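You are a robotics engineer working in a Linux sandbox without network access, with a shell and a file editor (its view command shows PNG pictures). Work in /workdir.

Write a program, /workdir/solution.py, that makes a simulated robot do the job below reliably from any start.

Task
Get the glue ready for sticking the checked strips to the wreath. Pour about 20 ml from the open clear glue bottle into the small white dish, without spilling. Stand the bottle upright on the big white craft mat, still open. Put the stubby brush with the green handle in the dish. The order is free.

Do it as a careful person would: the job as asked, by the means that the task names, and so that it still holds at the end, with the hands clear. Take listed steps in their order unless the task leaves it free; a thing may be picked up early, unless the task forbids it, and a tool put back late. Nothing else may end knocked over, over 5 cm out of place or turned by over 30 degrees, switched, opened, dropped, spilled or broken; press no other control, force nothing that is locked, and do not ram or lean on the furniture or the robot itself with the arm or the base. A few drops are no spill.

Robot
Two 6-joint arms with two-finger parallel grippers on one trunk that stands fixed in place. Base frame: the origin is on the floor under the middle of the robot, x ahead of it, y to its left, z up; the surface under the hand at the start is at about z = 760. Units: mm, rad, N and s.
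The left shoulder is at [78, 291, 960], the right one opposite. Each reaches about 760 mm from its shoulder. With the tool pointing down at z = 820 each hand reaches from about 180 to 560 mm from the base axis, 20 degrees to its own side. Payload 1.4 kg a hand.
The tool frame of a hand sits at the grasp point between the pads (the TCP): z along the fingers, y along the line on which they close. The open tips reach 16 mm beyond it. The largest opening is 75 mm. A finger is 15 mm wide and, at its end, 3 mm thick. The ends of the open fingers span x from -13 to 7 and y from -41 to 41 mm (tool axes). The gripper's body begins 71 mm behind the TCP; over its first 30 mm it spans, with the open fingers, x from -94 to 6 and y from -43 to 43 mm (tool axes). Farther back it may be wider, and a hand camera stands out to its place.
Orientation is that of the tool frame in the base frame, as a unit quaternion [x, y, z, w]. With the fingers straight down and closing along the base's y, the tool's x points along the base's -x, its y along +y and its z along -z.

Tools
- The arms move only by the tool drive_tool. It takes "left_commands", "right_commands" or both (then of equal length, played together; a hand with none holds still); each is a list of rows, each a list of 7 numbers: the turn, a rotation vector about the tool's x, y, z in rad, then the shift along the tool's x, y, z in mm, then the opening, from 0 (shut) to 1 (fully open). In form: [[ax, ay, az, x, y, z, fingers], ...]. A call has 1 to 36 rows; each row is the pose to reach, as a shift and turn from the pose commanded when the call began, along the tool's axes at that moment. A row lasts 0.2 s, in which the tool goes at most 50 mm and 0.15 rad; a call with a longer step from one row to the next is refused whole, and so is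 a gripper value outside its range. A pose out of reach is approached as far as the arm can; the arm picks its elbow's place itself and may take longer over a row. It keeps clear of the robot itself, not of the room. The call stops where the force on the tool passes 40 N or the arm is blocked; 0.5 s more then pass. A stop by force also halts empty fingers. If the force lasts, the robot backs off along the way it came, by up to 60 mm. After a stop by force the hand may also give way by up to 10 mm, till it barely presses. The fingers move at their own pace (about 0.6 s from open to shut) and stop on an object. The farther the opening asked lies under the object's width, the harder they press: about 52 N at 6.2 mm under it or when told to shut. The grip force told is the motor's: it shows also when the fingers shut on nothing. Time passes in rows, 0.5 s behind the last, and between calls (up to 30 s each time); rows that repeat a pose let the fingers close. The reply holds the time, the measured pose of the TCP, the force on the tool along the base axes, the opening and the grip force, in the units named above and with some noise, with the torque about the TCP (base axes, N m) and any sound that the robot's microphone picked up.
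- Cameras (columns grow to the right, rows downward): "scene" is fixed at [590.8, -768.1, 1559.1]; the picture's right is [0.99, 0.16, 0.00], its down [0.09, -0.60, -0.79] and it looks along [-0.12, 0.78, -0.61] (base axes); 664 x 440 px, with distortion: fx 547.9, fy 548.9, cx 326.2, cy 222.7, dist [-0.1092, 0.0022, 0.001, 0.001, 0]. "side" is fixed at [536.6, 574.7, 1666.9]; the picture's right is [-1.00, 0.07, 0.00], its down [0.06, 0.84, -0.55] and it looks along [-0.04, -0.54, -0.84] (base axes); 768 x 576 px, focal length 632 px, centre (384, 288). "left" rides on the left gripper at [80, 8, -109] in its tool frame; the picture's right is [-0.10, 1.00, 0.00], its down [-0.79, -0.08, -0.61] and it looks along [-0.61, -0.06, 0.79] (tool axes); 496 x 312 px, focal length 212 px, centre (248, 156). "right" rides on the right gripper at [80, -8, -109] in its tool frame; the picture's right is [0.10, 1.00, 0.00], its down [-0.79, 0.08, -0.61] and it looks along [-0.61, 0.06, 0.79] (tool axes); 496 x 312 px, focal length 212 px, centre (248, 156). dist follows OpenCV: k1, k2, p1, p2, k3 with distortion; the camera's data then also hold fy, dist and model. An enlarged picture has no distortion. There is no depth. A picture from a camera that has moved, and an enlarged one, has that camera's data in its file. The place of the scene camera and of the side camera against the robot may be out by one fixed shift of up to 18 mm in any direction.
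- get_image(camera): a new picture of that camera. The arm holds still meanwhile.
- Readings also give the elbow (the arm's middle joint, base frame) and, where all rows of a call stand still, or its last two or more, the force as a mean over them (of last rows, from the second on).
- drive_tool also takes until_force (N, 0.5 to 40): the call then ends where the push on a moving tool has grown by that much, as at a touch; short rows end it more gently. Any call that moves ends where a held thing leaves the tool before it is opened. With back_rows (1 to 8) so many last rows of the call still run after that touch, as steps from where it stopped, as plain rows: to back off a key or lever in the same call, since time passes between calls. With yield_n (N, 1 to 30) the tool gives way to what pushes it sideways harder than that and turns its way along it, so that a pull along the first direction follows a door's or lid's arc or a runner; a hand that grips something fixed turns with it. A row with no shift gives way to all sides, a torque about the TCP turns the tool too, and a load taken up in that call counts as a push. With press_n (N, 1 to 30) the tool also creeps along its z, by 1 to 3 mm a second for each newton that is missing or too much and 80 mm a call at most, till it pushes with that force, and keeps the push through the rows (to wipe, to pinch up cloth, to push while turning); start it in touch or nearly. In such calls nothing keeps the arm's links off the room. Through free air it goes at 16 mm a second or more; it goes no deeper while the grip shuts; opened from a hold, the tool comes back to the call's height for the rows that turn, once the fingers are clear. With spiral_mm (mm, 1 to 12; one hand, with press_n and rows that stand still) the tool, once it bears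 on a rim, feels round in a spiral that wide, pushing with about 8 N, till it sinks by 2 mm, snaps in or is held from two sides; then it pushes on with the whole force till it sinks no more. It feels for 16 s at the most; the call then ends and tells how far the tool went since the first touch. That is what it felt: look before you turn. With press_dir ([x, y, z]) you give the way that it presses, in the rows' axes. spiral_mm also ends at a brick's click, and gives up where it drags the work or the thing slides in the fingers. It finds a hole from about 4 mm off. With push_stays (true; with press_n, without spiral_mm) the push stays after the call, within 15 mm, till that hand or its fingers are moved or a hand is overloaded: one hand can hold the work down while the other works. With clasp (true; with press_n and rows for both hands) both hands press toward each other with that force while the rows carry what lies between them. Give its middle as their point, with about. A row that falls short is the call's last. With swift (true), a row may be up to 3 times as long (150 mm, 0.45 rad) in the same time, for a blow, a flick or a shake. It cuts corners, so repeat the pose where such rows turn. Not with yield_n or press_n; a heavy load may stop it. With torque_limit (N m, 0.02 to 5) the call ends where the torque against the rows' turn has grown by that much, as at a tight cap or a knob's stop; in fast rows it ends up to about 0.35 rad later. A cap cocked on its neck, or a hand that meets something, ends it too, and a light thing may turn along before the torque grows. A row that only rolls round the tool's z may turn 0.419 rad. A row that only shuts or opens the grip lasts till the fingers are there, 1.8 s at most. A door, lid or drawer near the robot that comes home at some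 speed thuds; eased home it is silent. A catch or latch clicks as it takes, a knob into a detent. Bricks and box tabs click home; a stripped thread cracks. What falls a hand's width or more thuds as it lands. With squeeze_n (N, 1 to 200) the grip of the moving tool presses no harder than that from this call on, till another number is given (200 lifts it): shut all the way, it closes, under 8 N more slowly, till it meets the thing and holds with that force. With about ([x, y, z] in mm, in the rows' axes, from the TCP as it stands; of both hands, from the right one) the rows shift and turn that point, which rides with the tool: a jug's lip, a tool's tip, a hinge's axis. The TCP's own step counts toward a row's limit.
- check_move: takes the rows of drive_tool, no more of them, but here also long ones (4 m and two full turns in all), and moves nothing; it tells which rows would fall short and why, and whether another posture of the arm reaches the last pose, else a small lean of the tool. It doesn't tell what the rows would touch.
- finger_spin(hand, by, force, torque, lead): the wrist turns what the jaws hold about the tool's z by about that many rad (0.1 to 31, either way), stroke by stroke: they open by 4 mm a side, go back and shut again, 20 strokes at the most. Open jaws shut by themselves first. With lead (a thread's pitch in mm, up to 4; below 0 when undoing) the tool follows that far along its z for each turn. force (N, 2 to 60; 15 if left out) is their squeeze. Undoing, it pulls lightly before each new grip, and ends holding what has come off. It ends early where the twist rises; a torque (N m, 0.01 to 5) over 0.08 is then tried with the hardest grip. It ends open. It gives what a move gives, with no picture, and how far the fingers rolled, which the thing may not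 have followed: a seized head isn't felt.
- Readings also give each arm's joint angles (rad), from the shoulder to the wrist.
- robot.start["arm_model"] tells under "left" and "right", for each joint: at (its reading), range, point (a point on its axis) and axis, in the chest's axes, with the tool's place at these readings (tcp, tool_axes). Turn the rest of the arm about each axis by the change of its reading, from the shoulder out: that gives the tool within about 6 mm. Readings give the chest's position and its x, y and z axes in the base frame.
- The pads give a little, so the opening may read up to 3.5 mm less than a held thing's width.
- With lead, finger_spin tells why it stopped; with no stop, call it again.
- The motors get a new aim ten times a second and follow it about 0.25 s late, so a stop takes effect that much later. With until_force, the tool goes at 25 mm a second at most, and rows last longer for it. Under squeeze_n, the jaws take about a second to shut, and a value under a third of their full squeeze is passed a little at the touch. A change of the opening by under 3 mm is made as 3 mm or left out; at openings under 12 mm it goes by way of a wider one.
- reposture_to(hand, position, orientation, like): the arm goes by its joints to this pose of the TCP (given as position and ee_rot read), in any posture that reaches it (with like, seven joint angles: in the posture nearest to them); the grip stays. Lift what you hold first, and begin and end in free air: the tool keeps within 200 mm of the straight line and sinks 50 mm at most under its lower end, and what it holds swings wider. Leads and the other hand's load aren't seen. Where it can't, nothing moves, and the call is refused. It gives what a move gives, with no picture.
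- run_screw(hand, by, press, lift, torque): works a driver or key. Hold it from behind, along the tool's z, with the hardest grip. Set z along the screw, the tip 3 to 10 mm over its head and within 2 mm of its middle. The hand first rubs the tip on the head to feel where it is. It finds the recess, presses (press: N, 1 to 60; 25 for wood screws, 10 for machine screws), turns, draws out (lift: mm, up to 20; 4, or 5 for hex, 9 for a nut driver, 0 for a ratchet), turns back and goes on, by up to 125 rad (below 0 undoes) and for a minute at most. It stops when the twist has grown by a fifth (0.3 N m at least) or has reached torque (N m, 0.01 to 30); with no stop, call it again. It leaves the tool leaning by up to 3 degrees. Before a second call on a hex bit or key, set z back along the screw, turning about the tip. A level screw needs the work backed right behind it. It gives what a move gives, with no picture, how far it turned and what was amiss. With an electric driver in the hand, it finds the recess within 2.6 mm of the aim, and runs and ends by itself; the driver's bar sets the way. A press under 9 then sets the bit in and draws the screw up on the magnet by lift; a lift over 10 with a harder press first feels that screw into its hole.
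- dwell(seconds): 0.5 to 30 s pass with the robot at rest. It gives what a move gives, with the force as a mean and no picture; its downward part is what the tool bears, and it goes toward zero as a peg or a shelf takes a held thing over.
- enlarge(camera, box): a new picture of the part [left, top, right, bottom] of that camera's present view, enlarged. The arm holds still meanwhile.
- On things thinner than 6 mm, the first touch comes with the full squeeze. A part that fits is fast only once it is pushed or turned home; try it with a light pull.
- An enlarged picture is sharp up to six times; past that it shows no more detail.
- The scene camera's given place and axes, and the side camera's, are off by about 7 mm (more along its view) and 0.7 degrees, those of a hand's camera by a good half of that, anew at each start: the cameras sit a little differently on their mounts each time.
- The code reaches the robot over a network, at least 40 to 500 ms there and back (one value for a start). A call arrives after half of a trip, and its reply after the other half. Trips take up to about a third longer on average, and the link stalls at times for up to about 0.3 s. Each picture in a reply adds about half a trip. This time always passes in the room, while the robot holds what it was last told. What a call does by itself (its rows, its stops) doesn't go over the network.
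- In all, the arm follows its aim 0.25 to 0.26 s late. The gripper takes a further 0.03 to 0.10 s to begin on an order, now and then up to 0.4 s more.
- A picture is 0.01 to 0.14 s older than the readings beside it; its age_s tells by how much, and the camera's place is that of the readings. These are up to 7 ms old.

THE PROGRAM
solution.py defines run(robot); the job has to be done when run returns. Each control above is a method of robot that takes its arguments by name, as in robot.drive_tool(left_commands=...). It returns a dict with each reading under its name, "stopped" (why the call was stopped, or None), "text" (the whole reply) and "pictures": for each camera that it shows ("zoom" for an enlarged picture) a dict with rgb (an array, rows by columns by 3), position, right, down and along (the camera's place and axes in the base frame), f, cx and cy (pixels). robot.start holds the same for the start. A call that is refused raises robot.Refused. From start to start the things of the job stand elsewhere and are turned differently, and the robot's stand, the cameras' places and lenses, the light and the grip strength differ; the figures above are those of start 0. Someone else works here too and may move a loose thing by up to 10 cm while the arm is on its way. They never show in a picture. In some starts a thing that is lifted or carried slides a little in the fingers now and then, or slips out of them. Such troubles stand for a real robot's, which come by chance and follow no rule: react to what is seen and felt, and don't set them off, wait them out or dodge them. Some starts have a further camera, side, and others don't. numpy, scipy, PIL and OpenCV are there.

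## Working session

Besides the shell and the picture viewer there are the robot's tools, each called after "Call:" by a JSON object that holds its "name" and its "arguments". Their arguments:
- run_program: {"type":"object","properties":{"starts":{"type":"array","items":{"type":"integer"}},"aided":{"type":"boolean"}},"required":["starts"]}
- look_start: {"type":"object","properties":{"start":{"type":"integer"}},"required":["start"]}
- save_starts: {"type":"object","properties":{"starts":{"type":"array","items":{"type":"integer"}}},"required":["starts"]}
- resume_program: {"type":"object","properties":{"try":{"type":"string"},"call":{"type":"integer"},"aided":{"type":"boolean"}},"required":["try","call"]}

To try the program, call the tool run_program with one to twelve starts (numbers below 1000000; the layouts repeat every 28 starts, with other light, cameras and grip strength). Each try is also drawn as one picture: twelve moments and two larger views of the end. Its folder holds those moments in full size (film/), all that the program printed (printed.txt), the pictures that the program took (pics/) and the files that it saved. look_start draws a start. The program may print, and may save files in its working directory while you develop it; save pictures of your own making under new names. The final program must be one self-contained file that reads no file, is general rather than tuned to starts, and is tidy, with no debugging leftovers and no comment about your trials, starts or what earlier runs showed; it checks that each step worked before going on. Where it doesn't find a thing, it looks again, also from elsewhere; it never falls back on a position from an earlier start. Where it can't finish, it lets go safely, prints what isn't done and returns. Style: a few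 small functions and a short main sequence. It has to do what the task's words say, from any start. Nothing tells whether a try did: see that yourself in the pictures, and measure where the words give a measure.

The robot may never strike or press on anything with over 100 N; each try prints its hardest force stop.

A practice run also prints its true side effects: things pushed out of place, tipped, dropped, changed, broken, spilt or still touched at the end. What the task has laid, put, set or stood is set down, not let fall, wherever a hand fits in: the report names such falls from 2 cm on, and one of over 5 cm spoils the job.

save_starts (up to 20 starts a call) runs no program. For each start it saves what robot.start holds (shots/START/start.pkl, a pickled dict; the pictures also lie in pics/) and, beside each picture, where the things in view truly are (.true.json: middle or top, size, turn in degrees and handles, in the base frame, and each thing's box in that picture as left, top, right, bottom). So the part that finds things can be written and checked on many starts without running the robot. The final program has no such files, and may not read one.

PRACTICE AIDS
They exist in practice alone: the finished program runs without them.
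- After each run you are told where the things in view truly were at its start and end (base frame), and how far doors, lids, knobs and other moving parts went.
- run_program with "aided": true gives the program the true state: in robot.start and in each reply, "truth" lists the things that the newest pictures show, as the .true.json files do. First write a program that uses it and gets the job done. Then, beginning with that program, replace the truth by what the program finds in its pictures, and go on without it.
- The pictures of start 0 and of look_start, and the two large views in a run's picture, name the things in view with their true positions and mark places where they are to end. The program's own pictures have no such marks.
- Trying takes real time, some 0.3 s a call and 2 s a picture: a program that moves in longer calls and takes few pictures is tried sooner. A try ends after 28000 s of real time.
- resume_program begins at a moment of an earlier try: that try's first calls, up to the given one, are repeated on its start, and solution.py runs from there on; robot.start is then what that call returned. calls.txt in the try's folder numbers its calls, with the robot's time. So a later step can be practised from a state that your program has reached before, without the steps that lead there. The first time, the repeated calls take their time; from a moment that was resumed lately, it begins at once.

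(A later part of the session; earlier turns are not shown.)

```bash
cd /workdir && cat dev.py lg.sh pl.sh dv.py ed.py mk.sh
```

```text
# ---- development logging
import time as _time, traceback as _tb, builtins as _bi, re as _re
np.set_printoptions(precision=1, suppress=True, linewidth=200)
_log = []
def _l(*a, end='\n'): _log.append(' '.join(map(str, a)) + end)
def print(*a): _bi.print(*a); _l(*a)
class _Spy:
    def __init__(s, robot): s._r = robot; s.start = robot.start; s.n = 0; s.Refused = robot.Refused; s.t = 0; s.last = {}
    def __getattr__(s, name):
        def call(**kw):
            r = getattr(s._r, name)(**kw); s.n += 1; s.t = r.get('time', s.t)
            if name == 'drive_tool':
                side = [k for k in kw if k.endswith('_commands')][0][:-9]
                extra = [l for l in r['text'].split('\n') if l and not l.startswith(('left_', 'right_', 'chest', 'time', 'right joints', 'left joints'))]
                extra = [_re.sub(r'stopped in row (\d+) .*changed by as much.*', r'STOP\1', e).replace('hand out of reach, approached as far as the arm can', 'LIMIT') for e in extra]
                _l(f"{s.n} t{s.t:.0f} {side[0]} {len(kw[side+'_commands'])}r", np.array(r[side+'_position']).round().astype(int), 'F', np.array(r[side+'_ft_force']).round().astype(int), 'w', r[side+'_gripper_width'], *[f'{k[:5]}={v}' for k, v in kw.items() if 'commands' not in k], *[e[:200] for e in extra], end='')
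            else:
                tr = {t['name']: t for t in r.get('truth', [])}
                now = {n: f"{n.split()[-1]}{np.array(tr[n]['centre']).astype(int)}/{tr[n]['yaw']:.0f}/{tr[n]['tilt']}" for n in ('tacky glue bottle', 'glue dish', 'stubby brush', 'glue bottle cap', 'craft mat') if n in tr}
                _l(f"{s.n} {name} {kw.get('camera')}", *[v for n, v in now.items() if s.last.get(n) != v or name == 'enlarge' and 'cap' not in n]); s.last.update(now)
            return r
        return call
_play = Arm.play
def _p(s, poses, **kw):
    try: return _play(s, poses, **kw)
    finally: _l(' err', (origin(s.pose) - origin(poses[-1])).round().astype(int), f"{np.degrees(Rotation.from_matrix(s.pose[:3,:3].T@poses[-1][:3,:3]).magnitude()):.1f}d")
Arm.play = _p
def _d(f): return 'None' if f is None else f"{origin(f)} lean{np.degrees(f[:2,2])} yaw{np.degrees(np.arctan2(f[1,0],f[0,0])):.0f}"
def _wrap(name, show):
    fn = globals()[name]
    def w(*a, **k):
        out = fn(*a, **k); _l('>', name, show(out, *a)); return out
    w.__name__ = name; globals()[name] = w
_wrap('locate', lambda o, p, ol, g, *a: f"{ol.__name__[:-8]} {o[1]:.2f} {_d(o[0])}")
_wrap('find_brush', lambda o, *a: f"{o[1]:.2f} {_d(o[0])}")
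_wrap('find_mat', lambda o, *a: f"{o[1]:.2f} {_d(o[0])}")
_wrap('gauge', lambda o, *a: f'{o[0]:.2f} {o[1]:.1f}')
_wrap('measure_glue', lambda o, *a: f'{o:.1f} ml')
_wrap('check_hold', lambda o, arm, *a: f'{o} grip at {origin(arm.hold)} pitch {np.degrees(np.arcsin(-arm.hold[2,2])):.1f}')
_wrap('draw_brush_out', lambda o, *a: '')
_wrap('brush_is_in_dish', lambda o, *a: f'{o}')
_wrap('bottle_is_on_mat', lambda o, b: f"{o} inside {(MAT_SIZE / 2 - np.abs(origin(inv(b.things['mat']) @ b.things['bottle'])[:2])).min():.0f}")
_wrap('plan_bottle', lambda o, *a: f"{o[0].side} pitch {np.degrees(np.arcsin(-o[1][2,2])):.0f} camup {o[1][2,0]>0} {None if o[2] is None else origin(o[2])}")
FINDERS.update(brush=(find_brush, FINDERS['brush'][1]), mat=(find_mat, FINDERS['mat'][1]))
_tip = tip_bottle
def tip_bottle(b, a, pour, tilts):
    if 1 < len(tilts) < 40: _l('> tip', pour, f'{max(tilts):.1f} x{sum(np.array(tilts)==max(tilts))}')
    return _tip(b, a, pour, tilts)
_sight = Bench.sight
def _s(s, arm, name, reach):
    o = _sight(s, arm, name, reach); _l('> offset', s.offset, f'view {s.view(arm, name, arm.pose[None])[0]:.2f}'); return o
Bench.sight = _s
_hover = Bench.hover
def _h(s, arm, name, ways, body, cost=0):
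    k = _hover(s, arm, name, ways, body, cost); _l('> hover', name, arm.side, k, (PINCHES if len(ways) == len(PINCHES) else DRAWS)[k] if name == 'brush' else '', 'ease', s.ease(arm, s.place(name) @ ways[k], body)); return k
Bench.hover = _h
_run = run
def run(robot):
    spy = _Spy(robot)
    def zoom(name, r, half):
        for camn in ('side', 'scene'):
            c = spy.start['pictures'].get(camn); T = {t['name']: t for t in r.get('truth', [])}
            if c is None or name not in T: continue
            u, v = project(c, np.array(T[name]['centre'])); H, W = c['rgb'].shape[:2]; h = half * H / 440; w = h * W / H
            u = np.clip(u, w, W - w); v = np.clip(v, h, H - h); _l('zoom', name)
            spy.enlarge(camera=camn, box=[int(u - w), int(v - h), int(u + w), int(v + h)])
    try:
        zoom('tacky glue bottle', robot.start, 37)
        _run(spy)
        if 'truth' in robot.start:
            r = spy.get_image(camera='scene'); zoom('tacky glue bottle', r, 37); zoom('glue dish', r, 37)
    except Exception: print(_tb.format_exc())
    open('log.txt', 'w').write(_re.sub(r' +', ' ', ''.join(_log)).replace('[ ', '[').replace(' ]', ']').replace(' lean[0. 0.]', ''))
#!/bin/bash
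# lg.sh RUN_START [from-pattern] [n]
f=$(ls -d runs/$1*)/log.txt
awk -v p="${2:-.}" '$0~p{f=1} f' $f | sed -E 's/ lean\[0\. 0\.\]//; s/ yaw-?0 / /; s/stopped in row ([0-9]+) \((left|right) hand\): the force on the tool changed.* err/STOP\1 err/; s/ +/ /g; s/\[ /[/g; s/ \]/]/g; s/get_image //' | cut -c1-170 | head -${3:-200}
#!/bin/bash
# pl.sh RUN : compact pour log
for d in runs/$1*; do echo "== $d"; grep -E "^> (tip|measure|check_hold True)|^[a-z_]+: " $d/log.txt | sed -E 's/> tip \[[^]]*\] /T/; s/ x[0-9]+//; s/> measure_glue /=/; s/ ml$//; s/> check_hold True grip at /H/; s/ pitch /p/; s/\.[0-9]*( |\]|$)/\1/g' | tr '\n' ' ' | sed 's/ =/=/g' | cut -c1-${2:-700}; echo; done
from sol import *
from geo import cam
from truth import truth,start
from sheet import sheet
import glob,time,sys
np.set_printoptions(precision=2,suppress=True,linewidth=170)
def pics(run):
    d=glob.glob(f'/workdir/runs/{run}*')[0]
    calls=[int(l.split()[0]) for l in open(d+'/calls.txt') if 'get_image' in l or 'enlarge' in l]
    return dict(zip(calls,sorted(f for f in glob.glob(d+'/pics/*.png') if '/000_' not in f)))
def rp(run,i): return cam(pics(run)[i])
def sp(s,c='scene'): return cam(f'/workdir/shots/{s}/pics/000_{c}.png')
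def rgbtop(c,h=2): return np.nan_to_num(sample(c['rgb'][...,::-1].astype(np.float32),project(c,GROUND+h*Z))).astype(np.uint8)
def px(p): return tuple(((np.array(p[:2])-GROUND[0,0,:2])/2)[::-1].astype(int).tolist())
def tilt(F): return np.degrees(F[:2,2])
def draw(pic,outline,F,k=2,text=''):
    im=cv2.resize(pic['rgb'][...,::-1].copy(),None,fx=k,fy=k,interpolation=cv2.INTER_CUBIC)
    e=(inv(F)@[*pic['position'],1])[:3];away=np.array([[norm(e[:2])]])
    r,h,a=np.concatenate([np.broadcast_arrays(*p,away)[:3] for p in outline(away,e[2])],-1)
    for u in project(pic,carry(F,(r[...,None]*bearing(a+np.arctan2(e[1],e[0]))+h[...,None]*Z)[0])): cv2.circle(im,tuple(((u+.5)*k-.5).round().astype(int).tolist()),1,(0,0,255),-1)
    cv2.putText(im,text,(4,im.shape[0]-8),0,.5,(0,255,0),1)
    return im
def sub(f,a,b):
    f='/workdir/src/'+f;s=open(f).read();assert s.count(a)==1,(s.count(a),a);open(f,'w').write(s.replace(a,b))
def redo(f,start,end,new):
    f='/workdir/src/'+f;s=open(f).read();i=s.index(start);j=s.index(end,i+1) if end else len(s);open(f,'w').write(s[:i]+new+s[j:])
#!/bin/bash
cd /workdir; cat src/[a-e]_*.py > sol.py; cat sol.py dev.py > solution.py
```

Call:
{"name": "run_program", "arguments": {"starts": [21,26,10,24], "aided": true}}

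```text
start 21: the program ran to its end; ended at 307 s after 134 calls; force stops 0; side effects: none; picture: runs/015_start21/film.png
truly, at the start (base frame, mm): tacky glue bottle middle [146.0, -470.0, 818.0], turned 3.0 degrees; glue dish middle [378.0, -195.0, 775.0], turned 105.0 degrees; craft mat middle [591.0, -517.0, 761.0], turned -135.0 degrees; stubby brush middle [206.0, -252.0, 767.0], turned -81.0 degrees; glue stick middle [159.0, -652.0, 774.0], slid to 0.0 (shut 0.0, open 60.0); glue gun middle [215.0, -756.0, 774.0], turned -39.0 degrees; glue gun switch middle [140.0, -743.0, 789.0], slid to -0.0 (shut 0.0, open 6.0); glue gun trigger middle [204.0, -737.0, 774.0], turned to -0.0 degrees (shut 0.0, open 17.0); clear ruler middle [337.0, -686.0, 763.0], turned -130.0 degrees
truly, at the end (base frame, mm): tacky glue bottle middle [372.0, -565.0, 820.0], turned 25.0 degrees; glue dish middle [378.0, -194.0, 775.0], turned 105.0 degrees; craft mat middle [591.0, -517.0, 761.0], turned -135.0 degrees; stubby brush middle [380.0, -204.0, 785.0], turned 96.0 degrees; glue bottle cap middle [49.0, -445.0, 779.0], turned -135.0 degrees; glue stick middle [159.0, -652.0, 774.0], slid to 0.0 (shut 0.0, open 60.0); glue gun middle [215.0, -756.0, 774.0], turned -39.0 degrees; glue gun trigger middle [204.0, -737.0, 774.0], turned to -0.0 degrees (shut 0.0, open 17.0); clear ruler middle [337.0, -686.0, 763.0], turned -130.0 degrees
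truly, parts that move: glue stick slides from 0 (shut) to 60 (open) mm: 0 at the start, 0 to 0 on the way, 0 at the end; glue gun switch slides from 0 (shut) to 6 (open) mm: -0 at the start, -0 to -0 on the way, -0 at the end; glue gun trigger turns from 0 (shut) to 17 (open) degrees: -0 at the start, -0 to -0 on the way, -0 at the end; fifth clamp jaw turns from 0 (shut) to 34 (open) degrees: -0 at the start, -0 to -0 on the way, -0 at the end; fourth clamp jaw turns from 0 (shut) to 34 (open) degrees: -0 at the start, -0 to -0 on the way, -0 at the end; third clamp jaw turns from 0 (shut) to 34 (open) degrees: -0 at the start, -0 to -0 on the way, -0 at the end; second clamp jaw turns from 0 (shut) to 34 (open) degrees: -0 at the start, -0 to -0 on the way, -0 at the end; first clamp jaw turns from 0 (shut) to 34 (open) degrees: -0 at the start, -0 to -0 on the way, -0 at the end
The dish holds about 21.0 ml of glue.

start 26: the program ran to its end; ended at 520 s after 157 calls; force stops 0; side effects: none; picture: runs/015_start26/film.png
truly, at the start (base frame, mm): tacky glue bottle middle [306.0, -24.0, 818.0], turned -105.0 degrees; glue dish middle [348.0, 143.0, 775.0], turned 91.0 degrees; craft mat middle [683.0, 102.0, 761.0], turned -90.0 degrees; stubby brush middle [220.0, -104.0, 767.0], turned 40.0 degrees; spring clamp middle [393.0, 255.0, 765.0], turned -75.0 degrees; fifth clamp jaw middle [405.0, 262.0, 765.0], turned to -0.0 degrees (shut 0.0, open 34.0); glue bottle cap middle [250.0, -230.0, 779.0], turned -90.0 degrees; spring clamp middle [413.0, 320.0, 765.0], turned -24.0 degrees; fourth clamp jaw middle [415.0, 333.0, 765.0], turned to -0.0 degrees (shut 0.0, open 34.0); spring clamp middle [406.0, 373.0, 765.0], turned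 22.0 degrees; third clamp jaw middle [398.0, 384.0, 765.0], turned to -0.0 degrees (shut 0.0, open 34.0); spring clamp middle [412.0, 429.0, 765.0], turned -12.0 degrees; second clamp jaw middle [412.0, 443.0, 765.0], turned to -0.0 degrees (shut 0.0, open 34.0); glue stick middle [473.0, -298.0, 774.0], slid to 0.0 (shut 0.0, open 60.0); spring clamp middle [410.0, 478.0, 765.0], turned 10.0 degrees; first clamp jaw middle [404.0, 491.0, 765.0], turned to -0.0 degrees (shut 0.0, open 34.0)
truly, at the end (base frame, mm): tacky glue bottle middle [553.0, -70.0, 820.0], turned 94.0 degrees; glue dish middle [348.0, 143.0, 775.0], turned 91.0 degrees; craft mat middle [683.0, 102.0, 761.0], turned -90.0 degrees; stubby brush middle [157.0, -174.0, 767.0], turned 29.0 degrees; glue bottle cap middle [250.0, -230.0, 779.0], turned -90.0 degrees
truly, parts that move: fifth clamp jaw turns from 0 (shut) to 34 (open) degrees: -0 at the start, -0 to -0 on the way, -0 at the end; fourth clamp jaw turns from 0 (shut) to 34 (open) degrees: -0 at the start, -0 to -0 on the way, -0 at the end; third clamp jaw turns from 0 (shut) to 34 (open) degrees: -0 at the start, -0 to -0 on the way, -0 at the end; second clamp jaw turns from 0 (shut) to 34 (open) degrees: -0 at the start, -0 to -0 on the way, -0 at the end; glue stick slides from 0 (shut) to 60 (open) mm: 0 at the start, 0 to 0 on the way, 0 at the end; first clamp jaw turns from 0 (shut) to 34 (open) degrees: -0 at the start, -0 to -0 on the way, -0 at the end; glue gun trigger turns from 0 (shut) to 17 (open) degrees: -0 at the start, -0 to -0 on the way, -0 at the end; glue gun switch slides from 0 (shut) to 6 (open) mm: -0 at the start, -0 to -0 on the way, -0 at the end
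put_brush: the brush is out of reach
put_brush: the brush is not where it was seen
put_brush: the brush is not where it was seen
put_brush: the brush is not where it was seen
put_brush: the brush is not where it was seen
put_brush: the brush is not where it was seen
put_brush: the brush is not where it was seen
put_brush: the brush is not where it was seen
Not done: put brush
The dish holds about 23.5 ml of glue.

start 10: the program ran to its end; ended at 247 s after 88 calls; force stops 0; side effects: none; picture: runs/015_start10/film.png
truly, at the start (base frame, mm): tacky glue bottle middle [431.0, -223.0, 818.0], turned -1.0 degrees; glue dish middle [412.0, -104.0, 775.0], turned 164.0 degrees; craft mat middle [683.0, 2.0, 761.0], turned -90.0 degrees; stubby brush middle [237.0, -176.0, 767.0], turned 150.0 degrees; glue bottle cap middle [250.0, -330.0, 779.0], turned -90.0 degrees; spring clamp middle [393.0, 155.0, 765.0], turned -75.0 degrees; fifth clamp jaw middle [405.0, 162.0, 765.0], turned to -0.0 degrees (shut 0.0, open 34.0); spring clamp middle [413.0, 220.0, 765.0], turned -24.0 degrees; glue stick middle [473.0, -398.0, 774.0], slid to 0.0 (shut 0.0, open 60.0); fourth clamp jaw middle [415.0, 233.0, 765.0], turned to -0.0 degrees (shut 0.0, open 34.0); spring clamp middle [406.0, 273.0, 765.0], turned 22.0 degrees; third clamp jaw middle [398.0, 284.0, 765.0], turned to -0.0 degrees (shut 0.0, open 34.0); glue gun middle [586.0, -432.0, 774.0], turned 6.0 degrees; glue gun switch middle [524.0, -477.0, 789.0], slid to -0.0 (shut 0.0, open 6.0); glue gun trigger middle [566.0, -427.0, 774.0], turned to -0.0 degrees (shut 0.0, open 17.0); spring clamp middle [412.0, 329.0, 765.0], turned -12.0 degrees
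truly, at the end (base frame, mm): tacky glue bottle middle [565.0, -147.0, 820.0], turned 127.0 degrees; glue dish middle [412.0, -104.0, 775.0], turned 164.0 degrees; craft mat middle [683.0, 2.0, 761.0], turned -90.0 degrees; stubby brush middle [418.0, -97.0, 785.0], turned -128.0 degrees; glue bottle cap middle [250.0, -330.0, 779.0], turned -90.0 degrees
truly, parts that move: fifth clamp jaw turns from 0 (shut) to 34 (open) degrees: -0 at the start, -0 to -0 on the way, -0 at the end; glue stick slides from 0 (shut) to 60 (open) mm: 0 at the start, 0 to 0 on the way, 0 at the end; fourth clamp jaw turns from 0 (shut) to 34 (open) degrees: -0 at the start, -0 to -0 on the way, -0 at the end; third clamp jaw turns from 0 (shut) to 34 (open) degrees: -0 at the start, -0 to -0 on the way, -0 at the end; glue gun switch slides from 0 (shut) to 6 (open) mm: -0 at the start, -0 to -0 on the way, -0 at the end; glue gun trigger turns from 0 (shut) to 17 (open) degrees: -0 at the start, -0 to -0 on the way, -0 at the end; first clamp jaw turns from 0 (shut) to 34 (open) degrees: -0 at the start, -0 to -0 on the way, -0 at the end; second clamp jaw turns from 0 (shut) to 34 (open) degrees: -0 at the start, -0 to -0 on the way, -0 at the end
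The dish holds about 20.3 ml of glue.

start 24: the program ran to its end; ended at 254 s after 103 calls; force stops 0; side effects: none; picture: runs/015_start24/film.png
truly, at the start (base frame, mm): tacky glue bottle middle [387.0, 185.0, 818.0], turned 147.0 degrees; glue dish middle [223.0, 222.0, 775.0], turned 20.0 degrees; craft mat middle [446.0, 520.0, 761.0], turned -45.0 degrees; stubby brush middle [228.0, 15.0, 767.0], turned -15.0 degrees; spring clamp middle [133.0, 423.0, 765.0], turned -30.0 degrees; glue bottle cap middle [375.0, -21.0, 779.0], turned -45.0 degrees; fifth clamp jaw middle [137.0, 436.0, 765.0], turned to -0.0 degrees (shut 0.0, open 34.0); spring clamp middle [101.0, 483.0, 765.0], turned 21.0 degrees; fourth clamp jaw middle [93.0, 494.0, 765.0], turned to -0.0 degrees (shut 0.0, open 34.0); near fabric edge middle [363.0, 564.0, 771.0], its own corners [[344.0, 560.0, 764.0], [445.0, 390.0, 763.0], [478.0, 414.0, 765.0], [372.0, 575.0, 772.0]], 67% lying open; spring clamp middle [58.0, 516.0, 765.0], turned 67.0 degrees; thread tangle middle [500.0, 494.0, 764.0]; third clamp jaw middle [45.0, 518.0, 765.0], turned to -0.0 degrees (shut 0.0, open 34.0); check fabric middle [411.0, 581.0, 774.0], its own corners [[373.0, 575.0, 772.0], [478.0, 415.0, 767.0], [521.0, 414.0, 771.0], [427.0, 590.0, 779.0]], 48% lying open; loose thread middle [522.0, 506.0, 763.0]; far fabric edge middle [454.0, 584.0, 773.0], its own corners [[427.0, 590.0, 780.0], [522.0, 415.0, 772.0], [547.0, 432.0, 766.0], [462.0, 593.0, 763.0]], 47% lying open
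truly, at the end (base frame, mm): tacky glue bottle middle [265.0, 526.0, 820.0], turned -171.0 degrees; glue dish middle [223.0, 222.0, 775.0], turned 20.0 degrees; craft mat middle [446.0, 520.0, 761.0], turned -45.0 degrees; stubby brush middle [216.0, 217.0, 785.0], turned 29.0 degrees; spring clamp middle [23.0, 559.0, 765.0], turned 33.0 degrees; second clamp jaw middle [13.0, 569.0, 765.0], turned to -0.0 degrees (shut 0.0, open 34.0); spring clamp middle [-13.0, 593.0, 765.0], turned 55.0 degrees; first clamp jaw middle [-26.0, 597.0, 765.0], turned to -0.0 degrees (shut 0.0, open 34.0); third clamp jaw middle [45.0, 518.0, 765.0], turned to -0.0 degrees (shut 0.0, open 34.0); spring clamp middle [58.0, 516.0, 765.0], turned 67.0 degrees; fourth clamp jaw middle [93.0, 494.0, 765.0], turned to -0.0 degrees (shut 0.0, open 34.0); spring clamp middle [101.0, 483.0, 765.0], turned 21.0 degrees; fifth clamp jaw middle [137.0, 436.0, 765.0], turned to -0.0 degrees (shut 0.0, open 34.0); spring clamp middle [133.0, 423.0, 765.0], turned -30.0 degrees; wire wreath ring middle [-71.0, 750.0, 767.0], turned -33.0 degrees; near fabric edge middle [363.0, 564.0, 771.0], its own corners [[344.0, 560.0, 764.0], [445.0, 390.0, 763.0], [478.0, 414.0, 765.0], [372.0, 575.0, 772.0]], 66% lying open
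truly, parts that move: fifth clamp jaw turns from 0 (shut) to 34 (open) degrees: -0 at the start, -0 to -0 on the way, -0 at the end; fourth clamp jaw turns from 0 (shut) to 34 (open) degrees: -0 at the start, -0 to -0 on the way, -0 at the end; third clamp jaw turns from 0 (shut) to 34 (open) degrees: -0 at the start, -0 to -0 on the way, -0 at the end; second clamp jaw turns from 0 (shut) to 34 (open) degrees: -0 at the start, -0 to -0 on the way, -0 at the end; first clamp jaw turns from 0 (shut) to 34 (open) degrees: -0 at the start, -0 to -0 on the way, -0 at the end; glue stick slides from 0 (shut) to 60 (open) mm: 0 at the start, 0 to 0 on the way, 0 at the end; glue gun trigger turns from 0 (shut) to 17 (open) degrees: -0 at the start, -0 to -0 on the way, -0 at the end; glue gun switch slides from 0 (shut) to 6 (open) mm: -0 at the start, -0 to -0 on the way, -0 at the end
The dish holds about 19.1 ml of glue.
```

```bash
cd /workdir && ./pl.sh 015 && ./lg.sh 015_start26 "bottle_is_on_mat True" 110
```

```text
== runs/015_start10
H[-4 1 67]p59=0 T76=0 T79=0 T82=0 T85=0 T88=0 T91=5 T92=11 T93=16 T93=20 

== runs/015_start21
H[3 2 74]p87 H[0 -2 63]p61=0 T76=0 T79=0 T82=0 T85=1 T87=4 T88=9 T89=13 T90=17 T90=21 

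== runs/015_start24
H[3 1 67]p50=0 T76=0 T79=0 T82=0 T84=1 T86=4 T88=8 T89=12 T90=16 T90=19 H[3 0 69]p54 

== runs/015_start26
H[-4 -5 72]p45 H[-3 -2 72]p45=0 T76=0 T79=0 T82=0 T85=0 T88=3 T89=3 T92=11 T93=13 T94=16 T94=23 put_brush: the brush is out of reach put_brush: the brush is not where it was seen put_brush: the brush is not where it was seen put_brush: the brush is not where it was seen put_brush: the brush is not where it was seen put_brush: the brush is not where it was seen put_brush: the brush is not where it was seen put_brush: the brush is not where it was seen 

> bottle_is_on_mat True inside 76
60 scene
> find_brush 0.94 [227.1 -113.9 760.] yaw39
> locate dish 1.20 [366. 140. 760.] yaw0
> locate bottle 0.59 [566. -68. 760.] yaw0
61 side
> find_brush 0.98 [223.4 -101.2 760.] yaw39
> locate dish 1.33 [366. 156. 760.] yaw0
> locate bottle 1.01 [566. -56. 760.] yaw0
62 t224 r 21r [258 -75 931] F [-4 -4 -2] w 0.0 err [2 -1 10] 2.2d
63 right
> find_brush 0.96 [205.9 -120.2 766.] yaw38
> offset [-17.5 -19. 6.] view 1.00
> hover brush right 99 [0. 180. 10. 270.] ease [42.2 36.4 21.4 32.]
64 t227 r 8r [220 -112 839] F [-2 0 0] w 0.0 err [4 1 -2] 1.5d
65 right
> find_brush 0.94 [207.6 -120.4 766.] yaw39
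> offset [-15.8 -19.2 6.] view 1.00
66 t230 r 3r [212 -118 822] F [1 2 2] w 0.0 err [3 1 2] 2.0d
67 t231 r 1r [208 -120 819] F [1 0 0] w 0.0 err [-1 -1 -1] 1.6d
68 t234 r 15r [211 -118 776] F [1 0 1] w 0.0 until=6 STOP14 err [3 2 17] 1.9d
69 t236 r 12r [212 -118 776] F [0 1 1] w 0.0 until=9 STOP4 err [3 2 45] 1.8d
70 t240 r 16r [240 -95 775] F [-6 -5 6] w 0.0 press=4 press=[-3.641504818140319e-17, 0.1736481776669303, 0.9848077530122082] err [-34 -27 -1] 7.3d
71 t241 r 3r [267 -72 802] F [2 2 -3] w 0.0 err [27 23 -13] 8.5d
> draw_brush_out 
72 t244 r 12r [267 -73 939] F [-2 -2 -3] w 0.0 err [0 0 -1] 0.3d
73 t250 r 20r [-16 -508 978] F [0 -2 1] w 0.0 err [-4 2 0] 1.2d
74 scene brush[157 -174 767]/29/0
> find_brush 0.64 [173.2 -178.2 760.] yaw35
> locate dish 1.20 [366. 140. 760.] yaw0
> locate bottle 0.59 [566. -68. 760.] yaw0
75 side
> find_brush 0.00 None
> locate dish 1.32 [366. 156. 760.] yaw0
> locate bottle 1.02 [566. -56. 760.] yaw0
76 t264 l 22r [388 410 974] F [2 0 1] w 49.9 err [-1 -2 0] 0.7d
77 t269 l 22r [206 -146 918] F [4 -6 2] w 49.9 err [1 1 1] 0.5d
78 left
> find_brush 0.97 [133.4 -190.1 766.] yaw35
> offset [-39.7 -11.9 6.] view 0.33
put_brush: the brush is out of reach
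79 t271 l 2r [206 -146 942] F [-4 8 -4] w 49.9 err [0 0 2] 0.7d
80 t276 l 22r [420 436 982] F [0 0 -1] w 49.9 err [2 -6 -4] 0.7d
81 t282 l 22r [-14 519 980] F [-1 4 2] w 49.9 err [-2 8 2] 1.0d
82 t283 r 1r [-16 -508 977] F [-1 -3 1] w 49.3 err [0 0 0] 1.1d
83 scene
> find_brush 0.64 [173.2 -177.7 760.] yaw34
> locate dish 1.19 [366. 140. 760.] yaw0
> locate bottle 0.59 [566. -68. 760.] yaw0
84 side
> find_brush 0.00 None
> locate dish 1.32 [366. 156. 760.] yaw0
> locate bottle 1.02 [566. -56. 760.] yaw0
85 t297 r 24r [224 -160 927] F [-1 -1 2] w 0.0 err [9 -3 8] 2.2d
86 right
> find_brush 0.00 None
put_brush: the brush is not where it was seen
87 t299 r 1r [223 -160 927] F [0 0 1] w 49.8 err [0 0 0] 2.1d
88 t305 r 24r [-18 -510 973] F [2 0 1] w 49.8 err [-6 0 -4] 1.2d
89 scene
> find_brush 0.62 [173.2 -177.7 760.] yaw34
> locate dish 1.19 [366. 140. 760.] yaw0
> locate bottle 0.59 [566. -68. 760.] yaw0
90 side
> find_brush 0.00 None
> locate dish 1.33 [366. 156. 760.] yaw0
> locate bottle 1.03 [566. -56. 760.] yaw0
91 t317 r 17r [244 -131 923] F [-1 -1 0] w 0.0 err [1 -1 2] 1.1d
92 right
> find_brush 0.00 None
put_brush: the brush is not where it was seen
93 t320 r 1r [244 -130 923] F [-2 -2 0] w 49.9 err [1 1 0] 0.7d
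94 t324 r 18r [-14 -508 972] F [-1 -4 2] w 49.9 err [-2 2 -6] 1.4d
95 scene
> find_brush 0.62 [173.2 -177.6 760.] yaw34
> locate dish 1.19 [366. 140. 760.] yaw0
> locate bottle 0.60 [566. -68. 760.] yaw0
96 side
> find_brush 0.00 None
> locate dish 1.33 [366. 156. 760.] yaw0
> locate bottle 1.02 [566. -56. 760.] yaw0
97 t335 l 11r [255 540 1054] F [-4 -4 -5] w 75.0 err [0 -6 0] 0.6d
98 left
> find_brush 0.00 None
> locate dish 0.51 [442. 360. 760.] yaw0
> locate bottle 0.35 [402. 388. 760.] yaw0
99 t342 l 8r [367 362 1054] F [-5 -1 -5] w 75.0 err [-1 -1 -1] 0.4d
100 left
> find_brush 0.00 None
> locate dish 0.85 [622. -152. 760.] yaw0
> locate bottle 0.94 [586. -88. 760.] yaw0
101 t349 l 8r [336 150 1055] F [0 1 1] w 75.0 err [0 1 0] 0.5d
102 left
> find_brush 0.00 None
> locate dish 1.13 [346. 136. 760.] yaw0
> locate bottle 0.42 [326. 148. 760.] yaw0
103 t358 l 24r [-10 514 978] F [2 1 -2] w 75.0 err [2 3 0] 0.7d
104 t361 r 11r [252 -546 1060] F [-3 3 -5] w 75.0 err [-3 0 5] 0.9d
105 right
> find_brush 0.00 None
> locate dish 0.58 [830. -336. 760.] yaw0
> locate bottle 0.39 [794. -584. 760.] yaw0
106 t367 r 8r [370 -367 1056] F [0 -1 0] w 75.0 err [2 -5 1] 1.5d
107 right
> find_brush 0.00 None
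> locate dish 0.58 [654. 132. 760.] yaw0
> locate bottle 0.49 [574. -84. 760.] yaw0
108 t373 r 8r [339 -147 1055] F [-3 -2 -4] w 75.0 err [3 2 0] 1.6d
109 right
> find_brush 0.00 None
```

View /workdir/runs/015_start26/film.png

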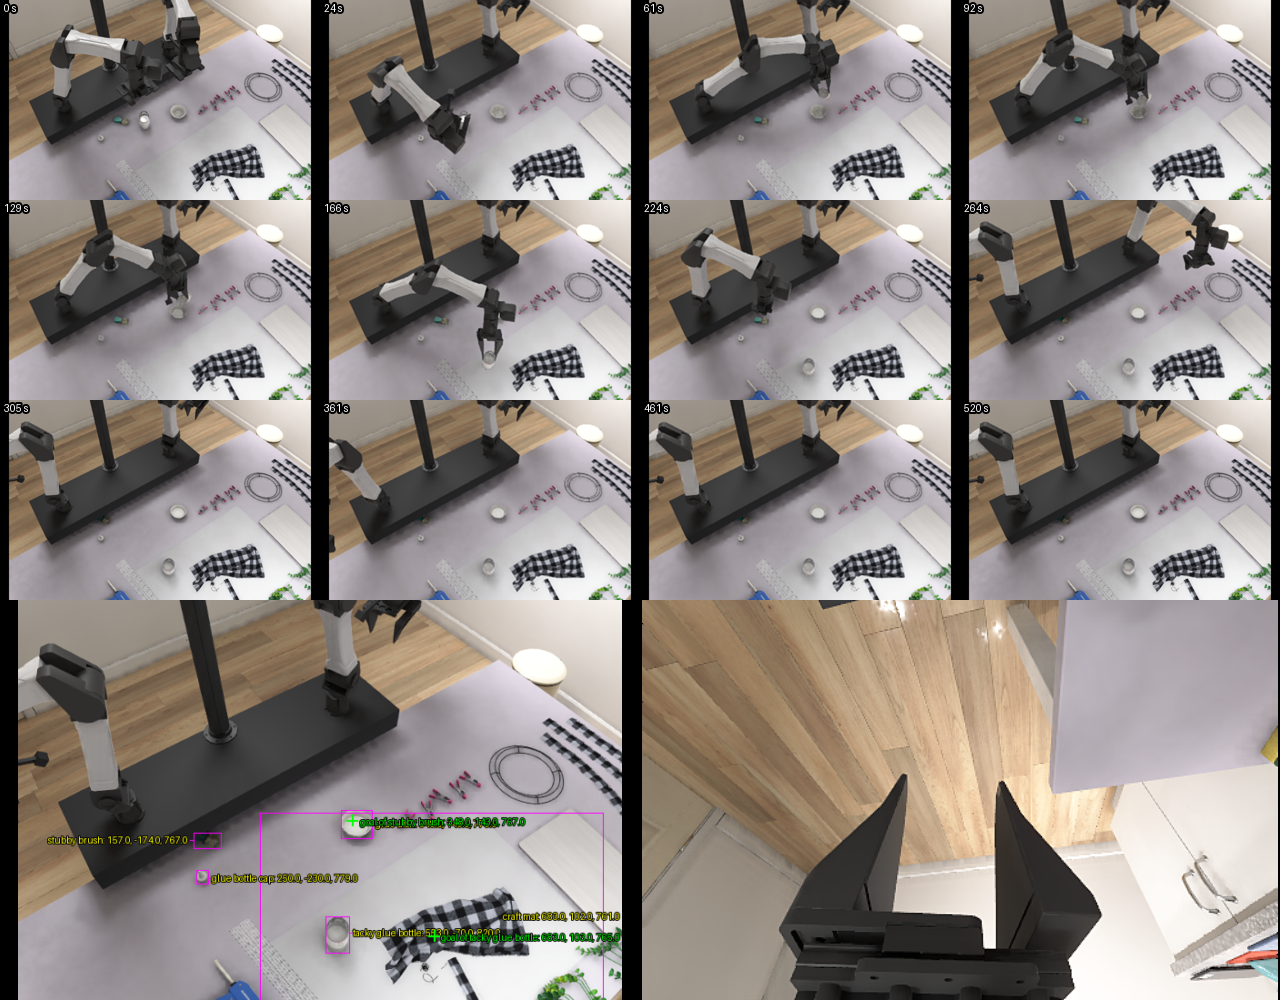

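```bash
cd /workdir && for s in 10 21 24; do echo == $s; ./lg.sh 015_start$s "bottle_is_on_mat True" 200 | grep -v "locate \(dish\|bottle\)" | grep -v "^[0-9]* \(scene\|side\|left\|right\)$" | head -48; done; grep -h "brush\[" runs/014_start26/log.txt runs/015_start26/log.txt | cut -c1-200
```

```text
== 10
> bottle_is_on_mat True inside 88
> find_brush 0.86 [256.5 -186.8 760.] yaw150
58 t196 r 17r [262 -165 921] F [2 1 1] w 49.6 err [0 1 2] 1.0d
> find_brush 0.97 [259.8 -174.1 766.] yaw147
> offset [3.3 12.7 6.] view 1.00
> hover brush right 75 [0 0 85 180] ease [64.5 58.7 18.]
60 t200 r 7r [265 -174 832] F [0 1 2] w 49.6 err [2 1 3] 1.2d
> find_brush 0.94 [257.1 -176.2 766.] yaw146
> offset [0.6 10.6 6.] view 1.00
62 t202 r 3r [261 -177 812] F [0 0 2] w 49.6 err [1 1 0] 1.1d
63 t205 r 17r [262 -177 776] F [2 1 1] w 49.6 until=6 STOP11 err [1 0 30] 1.1d
64 t207 r 12r [262 -178 777] F [0 0 1] w 49.6 until=9 STOP4 err [1 -1 45] 0.6d
65 t208 r 1r [262 -178 777] F [-1 0 -1] w 49.6 err [0 0 -3] 0.6d
> find_brush 0.95 [256.8 -177.7 760.5] yaw147
> offset [0.3 9.1 0.5] view 1.00
67 t210 r 1r [261 -178 777] F [3 1 -2] w 49.6 err [2 2 0] 0.8d
68 t212 r 1r [261 -179 777] F [-2 0 0] w 28.2 squee=25 err [-1 -1 0] 0.7d
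69 t214 r 9r [258 -180 839] F [0 1 -3] w 28.2 err [-3 -1 -2] 0.3d
70 t220 r 21r [401 -117 890] F [2 0 0] w 28.2 err [-1 -2 8] 0.8d
71 right brush[394 -139 861]/-127/33
> offset [-5.8 15.2 9.7] view 0.83
> hover dish right 30 ease [77.1 9.5]
72 t222 r 3r [425 -94 861] F [-5 -3 0] w 28.2 err [-1 0 0] 0.8d
73 right brush[418 -117 832]/-127/33
> offset [-7.5 17. 7.4] view 0.83
74 t225 r 2r [424 -78 855] F [-3 -2 0] w 28.2 err [0 0 0] 0.7d
75 t226 r 4r [429 -74 839] F [-1 -2 2] w 28.2 err [6 3 6] 1.6d
76 t228 r 5r [424 -78 822] F [0 -1 2] w 28.2 err [0 0 0] 1.6d
77 t229 r 1r [424 -78 822] F [0 0 1] w 50.3 err [0 0 0] 1.5d
78 t232 r 8r [419 -79 854] F [1 0 -2] w 50.3 err [-5 -1 -12] 0.3d
79 t234 r 6r [419 -80 920] F [0 0 -2] w 50.3 err [0 -1 0] 0.4d
80 t236 r 3r [397 -119 932] F [2 2 2] w 50.3 err [4 3 12] 1.8d
81 right brush[418 -97 785]/-128/29
> brush_is_in_dish True
82 t241 r 14r [280 -509 949] F [1 -2 0] w 50.3 err [0 -4 -8] 1.3d
83 t244 r 13r [-14 -510 972] F [-1 -1 0] w 50.3 err [-2 0 -6] 1.3d
The dish holds about 20.3 ml of glue.
zoom tacky glue bottle
85 enlarge side bottle[565 -147 820]/127/0 dish[412 -104 775]/164/0 brush[418 -97 785]/-128/29 mat[683 2 761]/-90/0
zoom tacky glue bottle
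86 enlarge scene bottle[565 -147 820]/127/0 dish[412 -104 775]/164/0 brush[418 -97 785]/-128/29 mat[683 2 761]/-90/0
zoom glue dish
87 enlarge side bottle[565 -147 820]/127/0 dish[412 -104 775]/164/0 brush[418 -97 785]/-128/29 mat[683 2 761]/-90/0
zoom glue dish
88 enlarge scene bottle[565 -147 820]/127/0 dish[412 -104 775]/164/0 brush[418 -97 785]/-128/29 mat[683 2 761]/-90/0
== 21
> bottle_is_on_mat True inside 89
> find_brush 0.93 [197.1 -244.9 760.] yaw-79
83 t225 r 18r [258 -250 932] F [0 -1 0] w 0.0 err [4 1 11] 2.5d
> find_brush 0.92 [209.4 -228.9 766.] yaw-85
> offset [12.2 16.1 6.] view 1.00
> hover brush right 134 [0. 247.5 10. 180.] ease [51.6 47.7 19.9 27.8]
85 t227 r 7r [228 -232 840] F [0 -2 2] w 0.0 err [6 1 -1] 2.8d
> find_brush 0.87 [202.4 -230.3 766.] yaw-85
> offset [5.3 14.7 6.] view 1.00
87 t229 r 4r [203 -232 818] F [3 0 0] w 0.0 err [-2 -1 -2] 1.8d
88 t230 r 1r [202 -232 818] F [0 -1 -2] w 0.0 err [-3 0 -2] 1.7d
89 t231 r 1r [206 -231 821] F [-1 -2 -1] w 0.0 err [1 0 0] 1.9d
90 t234 r 16r [210 -230 790] F [0 1 1] w 0.0 until=6 STOP11 err [4 0 29] 2.6d
91 t235 r 12r [210 -230 790] F [0 -1 1] w 0.0 until=9 STOP4 err [4 0 45] 2.3d
92 t239 r 17r [265 -248 774] F [-6 2 4] w 0.0 press=4 press=[-0.17364817766693033, -1.8834276455710256e-17, 0.9848077530122085] err [-20 7 -16] 2.6d
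93 t240 r 3r [282 -251 803] F [0 2 -4] w 0.0 err [17 -3 -11] 2.0d
> draw_brush_out 
94 t243 r 12r [279 -252 940] F [0 0 -2] w 0.0 err [-4 -1 0] 1.9d
95 t247 r 16r [-13 -512 969] F [1 -1 2] w 0.0 err [-2 -2 -8] 3.1d
96 scene brush[214 -251 767]/-81/0
> find_brush 0.91 [204.5 -244.1 760.] yaw-79
97 t255 r 14r [215 -219 929] F [2 1 -1] w 50.0 err [6 3 10] 3.3d
> find_brush 0.90 [214.9 -224.7 766.] yaw-84
> offset [10.3 19.3 6.] view 1.00
> hover brush right 64 [0 -7 85 0] ease [40.4 6.6 6.]
99 t258 r 7r [220 -221 828] F [0 0 2] w 50.0 err [5 -3 -1] 3.0d
> find_brush 0.85 [210.9 -226.1 766.] yaw-84
> offset [6.4 17.9 6.] view 1.00
101 t259 r 2r [213 -220 811] F [2 -2 4] w 50.0 err [1 -2 0] 3.2d
102 t260 r 17r [212 -220 804] F [0 0 2] w 50.0 until=6 right LIMIT: row 3 (row 3: the arm would meet the robot's body; short by 3.0 mm and 0.0 rad) err [0 0 57] 3.2d
103 t261 r 15r [213 -219 796] F [0 -1 3] w 50.0 until=9 right LIMIT: row 3 (row 3: the arm would meet the robot's body; short by 4.0 mm and 0.0 rad) err [0 1 50] 3.2d
104 t263 r 13r [214 -220 782] F [0 0 1] w 50.0 until=9 STOP6 err [1 1 36] 3.1d
105 t264 r 12r [214 -219 782] F [0 -1 1] w 50.0 until=11 STOP3 err [1 1 45] 3.1d
106 t265 r 1r [213 -219 783] F [-1 -1 -2] w 50.0 err [0 0 -2] 3.0d
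> find_brush 0.82 [207.8 -227.8 763.] yaw-84
> offset [3.3 16.3 3.] view 1.00
108 t266 r 1r [213 -219 785] F [3 -1 0] w 50.0 err [5 1 2] 3.5d
109 t267 r 1r [213 -220 785] F [2 0 -1] w 50.0 right LIMIT: row 1 (row 1: the arm would meet the robot's body; short by 5.0 mm and 0.0 rad) err [5 1 2] 3.6d
110 t267 r 1r [213 -220 785] F [3 0 -1] w 50.0 right LIMIT: row 1 (row 1: the arm would meet the robot's body; short by 5.0 mm and 0.0 rad) err [5 1 2] 3.6d
111 t268 r 1r [213 -220 785] F [2 1 -1] w 50.0 right LIMIT: row 1 (row 1: the arm would meet the robot's body; short by 5.0 mm and 0.0 rad) err [5 1 2] 3.6d
112 t270 r 1r [212 -220 784] F [2 0 0] w 28.8 squee=25 err [0 0 0] 3.5d
113 t272 r 9r [204 -221 847] F [-1 -1 -2] w 28.8 err [-9 -2 -2] 3.0d
114 t278 r 22r [249 -195 883] F [-2 -2 -1] w 28.8 err [-1 0 5] 3.6d
115 t283 r 22r [316 -150 892] F [-2 -3 -1] w 28.8 err [0 0 5] 3.7d
116 right brush[330 -144 867]/89/40
> offset [-4.1 17. -2.5] view 0.92
> hover dish right 12 ease [69.4 6.3]
117 t285 r 5r [369 -162 856] F [-5 -4 2] w 28.8 err [0 2 5] 3.2d
== 24
> bottle_is_on_mat True inside 83
> find_brush 1.00 [205.3 13. 760.] yaw-16
58 t173 r 14r [320 -421 965] F [-5 4 -3] w 0.0 err [-2 1 -1] 0.4d
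59 t177 r 14r [250 -5 925] F [-2 -3 -1] w 0.0 err [2 -2 4] 0.3d
> find_brush 0.96 [219.4 20.1 766.] yaw-11
> offset [14. 7.1 6.] view 1.00
> hover brush right 277 [14. 157.5 10. 90.] ease [44.8 62.6 24. 27.2]
61 t179 r 6r [245 15 844] F [1 0 3] w 0.0 err [2 4 4] 1.1d
> find_brush 0.98 [216.4 22.4 766.] yaw-11
> offset [11.1 9.3 6.] view 1.00
63 t181 r 3r [233 18 820] F [1 -1 2] w 0.0 err [0 0 -1] 0.9d
64 t184 r 16r [232 17 792] F [0 1 0] w 0.0 until=6 STOP12 err [0 0 32] 0.5d
65 t186 r 12r [233 17 792] F [1 1 1] w 0.0 until=9 STOP6 err [0 -1 45] 0.4d
66 t189 r 16r [288 -17 785] F [-4 -2 5] w 0.0 press=4 press=[1.7827027971980608e-17, -0.17364817766693028, 0.984807753012208] err [-11 10 -7] 3.3d
67 t191 r 3r [295 -26 806] F [0 0 -3] w 0.0 err [7 -9 -19] 1.0d
> draw_brush_out 
68 t194 r 12r [296 -27 940] F [-1 0 -3] w 0.0 err [1 -1 0] 0.8d
69 t198 r 15r [309 -458 974] F [0 0 -1] w 0.0 err [4 0 -2] 1.2d
70 t201 r 14r [-13 -512 976] F [0 -2 0] w 0.0 err [-1 -2 -1] 1.4d
71 scene brush[268 -12 767]/-20/0
> find_brush 1.00 [246.1 -13.2 760.] yaw-21
72 t210 l 13r [345 370 956] F [-5 -1 -2] w 49.7 err [-6 -4 0] 0.8d
73 t213 l 12r [249 2 922] F [-4 6 -2] w 49.7 err [-2 4 3] 0.9d
> find_brush 0.90 [247.8 11.7 766.] yaw-19
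> offset [1.7 24.9 6.] view 1.00
> hover brush left 74 [0 0 85 0] ease [68.6 53.3 8.3]
75 t216 l 7r [242 10 831] F [0 0 2] w 49.7 err [1 -4 3] 0.8d
> find_brush 0.89 [249.2 7.3 766.] yaw-19
> offset [3.1 20.5 6.] view 1.00
77 t217 l 2r [242 9 812] F [0 0 2] w 49.7 err [0 0 0] 0.7d
78 t220 l 17r [242 9 779] F [-1 1 0] w 49.7 until=6 STOP12 err [0 0 33] 0.6d
79 t222 l 12r [243 8 779] F [0 0 1] w 49.7 until=9 STOP5 err [1 -1 45] 0.8d
80 t222 l 1r [243 8 779] F [0 1 -1] w 49.7 err [0 0 -3] 0.8d
> find_brush 0.87 [252.2 3.2 763.3] yaw-18
> offset [6.1 16.4 3.3] view 1.00
82 t224 l 1r [246 5 781] F [-1 1 -1] w 49.7 err [0 0 2] 1.5d
83 t226 l 1r [246 5 781] F [-1 2 0] w 28.6 squee=25 err [0 0 0] 1.3d
84 t228 l 9r [244 7 840] F [0 0 -2] w 28.6 err [-1 2 -6] 0.8d
85 t232 l 16r [275 280 891] F [0 -1 0] w 28.6 err [7 -1 4] 1.5d
86 left brush[292 291 857]/28/32
> offset [-10.6 3. 21.4] view 0.83
> hover dish left 4 ease [24.3 4.8]
87 t234 l 3r [249 270 874] F [3 2 0] w 28.6 err [-3 2 -2] 1.1d
88 left brush[265 281 839]/29/34
> offset [-9.8 2.4 19.1] view 1.00
89 t237 l 9r [193 207 870] F [3 1 -1] w 28.4 err [0 0 1] 1.0d
90 t238 l 4r [194 207 848] F [1 0 2] w 28.6 err [1 0 1] 1.3d
91 t240 l 4r [194 207 837] F [0 1 2] w 28.6 err [1 -1 1] 1.4d
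1 enlarge side bottle[306 -24 818]/-105/0 dish[348 143 775]/91/0 brush[220 -104 767]/40/0 cap[250 -230 779]/-90/0 mat[683 102 761]/-90/0
2 enlarge scene bottle[306 -24 818]/-105/0 dish[348 143 775]/91/0 brush[220 -104 767]/40/0 mat[683 102 761]/-90/0
697 enlarge side bottle[580 310 820]/11/0 dish[348 143 775]/91/0 brush[220 -104 767]/40/0 mat[683 102 761]/-90/0
698 enlarge scene bottle[580 310 820]/11/0 dish[348 143 775]/91/0 brush[220 -104 767]/40/0 mat[683 102 761]/-90/0
699 enlarge side bottle[580 310 820]/11/0 dish[348 143 775]/91/0 brush[220 -104 767]/40/0 mat[683 102 761]/-90/0
700 enlarge scene bottle[580 310 820]/11/0 dish[348 143 775]/91/0 brush[220 -104 767]/40/0 mat[683 102 761]/-90/0
1 enlarge side bottle[306 -24 818]/-105/0 dish[348 143 775]/91/0 brush[220 -104 767]/40/0 cap[250 -230 779]/-90/0 mat[683 102 761]/-90/0
2 enlarge scene bottle[306 -24 818]/-105/0 dish[348 143 775]/91/0 brush[220 -104 767]/40/0 mat[683 102 761]/-90/0
74 get_image scene brush[157 -174 767]/29/0
154 enlarge side bottle[553 -70 820]/94/0 dish[348 143 775]/91/0 brush[157 -174 767]/29/0 mat[683 102 761]/-90/0
155 enlarge scene bottle[553 -70 820]/94/0 dish[348 143 775]/91/0 brush[157 -174 767]/29/0 mat[683 102 761]/-90/0
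156 enlarge side bottle[553 -70 820]/94/0 dish[348 143 775]/91/0 brush[157 -174 767]/29/0 mat[683 102 761]/-90/0
157 enlarge scene bottle[553 -70 820]/94/0 dish[348 143 775]/91/0 brush[157 -174 767]/29/0 mat[683 102 761]/-90/0
```

```bash
cd /workdir && ./lg.sh 015_start26 "hover dish" 70 | grep -v "locate bottle\|check_hold False"; cat w5.py w3.py
```

```text
> hover dish right 380 ease [20.1 19.4 14.8 23.]
22 t63 r 1r [328 179 906] F [-1 -8 -3] w 44.3 err [1 1 -1] 0.8d
23 t66 r 9r [322 178 840] F [2 6 -3] w 44.3 err [-5 -4 -13] 3.1d
24 right bottle[325 183 824]/90/59
> locate dish 1.24 [341.3 149.7 766.9] lean[2.1 -2.] yaw0
> offset [-23.7 8.8 6.9] view 0.83
> check_hold True grip at [-3.9 -2. 72.2] pitch 45.3
> gauge -0.12 0.0
> measure_glue 0.0 ml
> tip [285. -40. 0.] 76.0 x16
25 t74 r 32r [331 181 860] F [4 7 -1] w 44.3 err [1 2 7] 2.3d
26 right bottle[336 186 844]/90/60
> locate dish 1.32 [341.3 150. 768.4] lean[1.4 -1.8] yaw0
> offset [-23.9 9.1 8.4] view 0.92
> gauge -0.16 0.0
> measure_glue 0.0 ml
> tip [285. -40. 0.] 79.1 x16
27 t83 r 32r [329 179 850] F [2 5 -2] w 44.3 err [-1 -1 -4] 2.5d
28 right bottle[333 184 834]/90/60
> locate dish 1.32 [341.4 149.8 768.] lean[1.8 -1.7] yaw0
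> offset [-23.8 8.9 8.] view 0.92
> gauge -0.14 0.0
> measure_glue 0.0 ml
> tip [285. -40. 0.] 82.2 x16
29 t92 r 32r [329 179 854] F [1 5 -1] w 44.2 err [-1 -1 0] 2.3d
30 right bottle[333 184 838]/90/60
> locate dish 1.31 [342. 149.7 768.5] lean[0.8 -1.7] yaw0
> offset [-23.5 8.8 8.5] view 0.92
> gauge -0.14 0.0
> measure_glue 0.0 ml
> tip [285. -40. 0.] 85.4 x16
31 t101 r 32r [332 180 856] F [3 10 -2] w 44.2 err [2 1 2] 2.3d
32 right bottle[336 186 840]/90/60
> locate dish 1.33 [341.9 149.9 768.9] lean[0.4 -1.7] yaw0
> offset [-23.9 9.1 8.9] view 0.92
> gauge -0.16 0.0
> measure_glue 0.0 ml
> tip [285. -40. 0.] 88.5 x16
33 t110 r 32r [329 180 854] F [3 8 -2] w 44.2 err [0 0 0] 2.3d
34 right bottle[333 185 838]/90/60
> locate dish 1.28 [342. 149.4 768.7] lean[0.3 -1.3] yaw0
> offset [-23.8 8.7 8.7] view 0.92
> gauge 0.19 0.0
> measure_glue 3.1 ml
> tip [285. -40. 0.] 89.9 x16
35 t120 r 32r [330 180 855] F [3 7 -1] w 44.2 err [0 1 1] 2.3d
36 right bottle[335 184 838]/90/60
> locate dish 1.26 [340.3 149.7 768.3] lean[2.4 -0.6] yaw0
> offset [-24.5 9.4 8.3] view 0.92
> gauge 0.24 0.0
> measure_glue 3.7 ml
> tip [285. -40. 0.] 92.1 x16
37 t129 r 32r [328 179 853] F [1 8 -3] w 44.2 err [-1 -1 -1] 2.2d
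38 right bottle[332 184 836]/90/60
> locate dish 1.25 [342.4 149.2 769.1] lean[-0.7 -1.2] yaw-0
> offset [-23.9 8.6 9.1] view 0.83
> gauge 0.31 11.1
from dv import *
import re
def level(pic,guess):
    F,sc=locate(pic,bottle_outline,guess,(40,40,0))
    e=(inv(F)@[*pic['position'],1])[:3];a=np.arctan2(e[1],e[0])
    hs=np.arange(0,75,.1)
    def unwrap(r,angs): return sample(pic['rgb'].astype(np.float32),project(pic,carry(F,(r*bearing(a+np.radians(angs))[None]+hs[:,None,None]*Z).reshape(-1,3)))).reshape(len(hs),-1,3)
    return sc,np.hstack([unwrap(21.3,np.arange(140,220,1.)),unwrap(22.6,np.arange(-20,20,1.))])[::-1]
ims=[]
for run in sys.argv[1:]:
    L=open(glob.glob(f'runs/{run}*')[0]+'/log.txt').read()
    Z_=re.findall(r'(\d+) enlarge \w+ bottle\[([^]]*)\]',L)[:4]
    for c,p in Z_:
        p=np.array(p.split(),float);sc,im=level(rp(run,int(c)),at([p[0],p[1],TABLE]))
        im=np.clip(np.nan_to_num(im)*230/np.nanpercentile(im,95),0,255).astype(np.uint8)[...,::-1].copy()
        for h in range(10,75,5): cv2.line(im,(0,750-h*10),(8,750-h*10),(0,0,255));cv2.putText(im,str(h),(10,754-h*10),0,.4,(0,0,255),1)
        cv2.putText(im,f'{run[9:]}:{c} {sc:.2f}',(2,14),0,.45,(0,255,0),1);ims.append(im)
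cv2.imwrite('v/w5.png',np.hstack(ims))
from dv import *
ims=[]
for run in sys.argv[1:]:
    fs=sorted(glob.glob(glob.glob(f'runs/{run}*')[0]+'/pics/*zoom.png'));n=len(fs)//3
    row=[]
    for f in fs:
        im=cv2.imread(f);h,w=im.shape[:2];im=im[:,(w-h)//2:(w+h)//2];im=cv2.resize(im,(300,300),interpolation=cv2.INTER_AREA);cv2.putText(im,run[4:]+' '+f.split('/')[-1][:3],(4,16),0,.5,(0,0,255),1);row.append(im)
    row+=[np.zeros_like(row[0])]*(6-len(row));ims.append(np.hstack(row))
cv2.imwrite('v/w3.png',np.vstack(ims))
```

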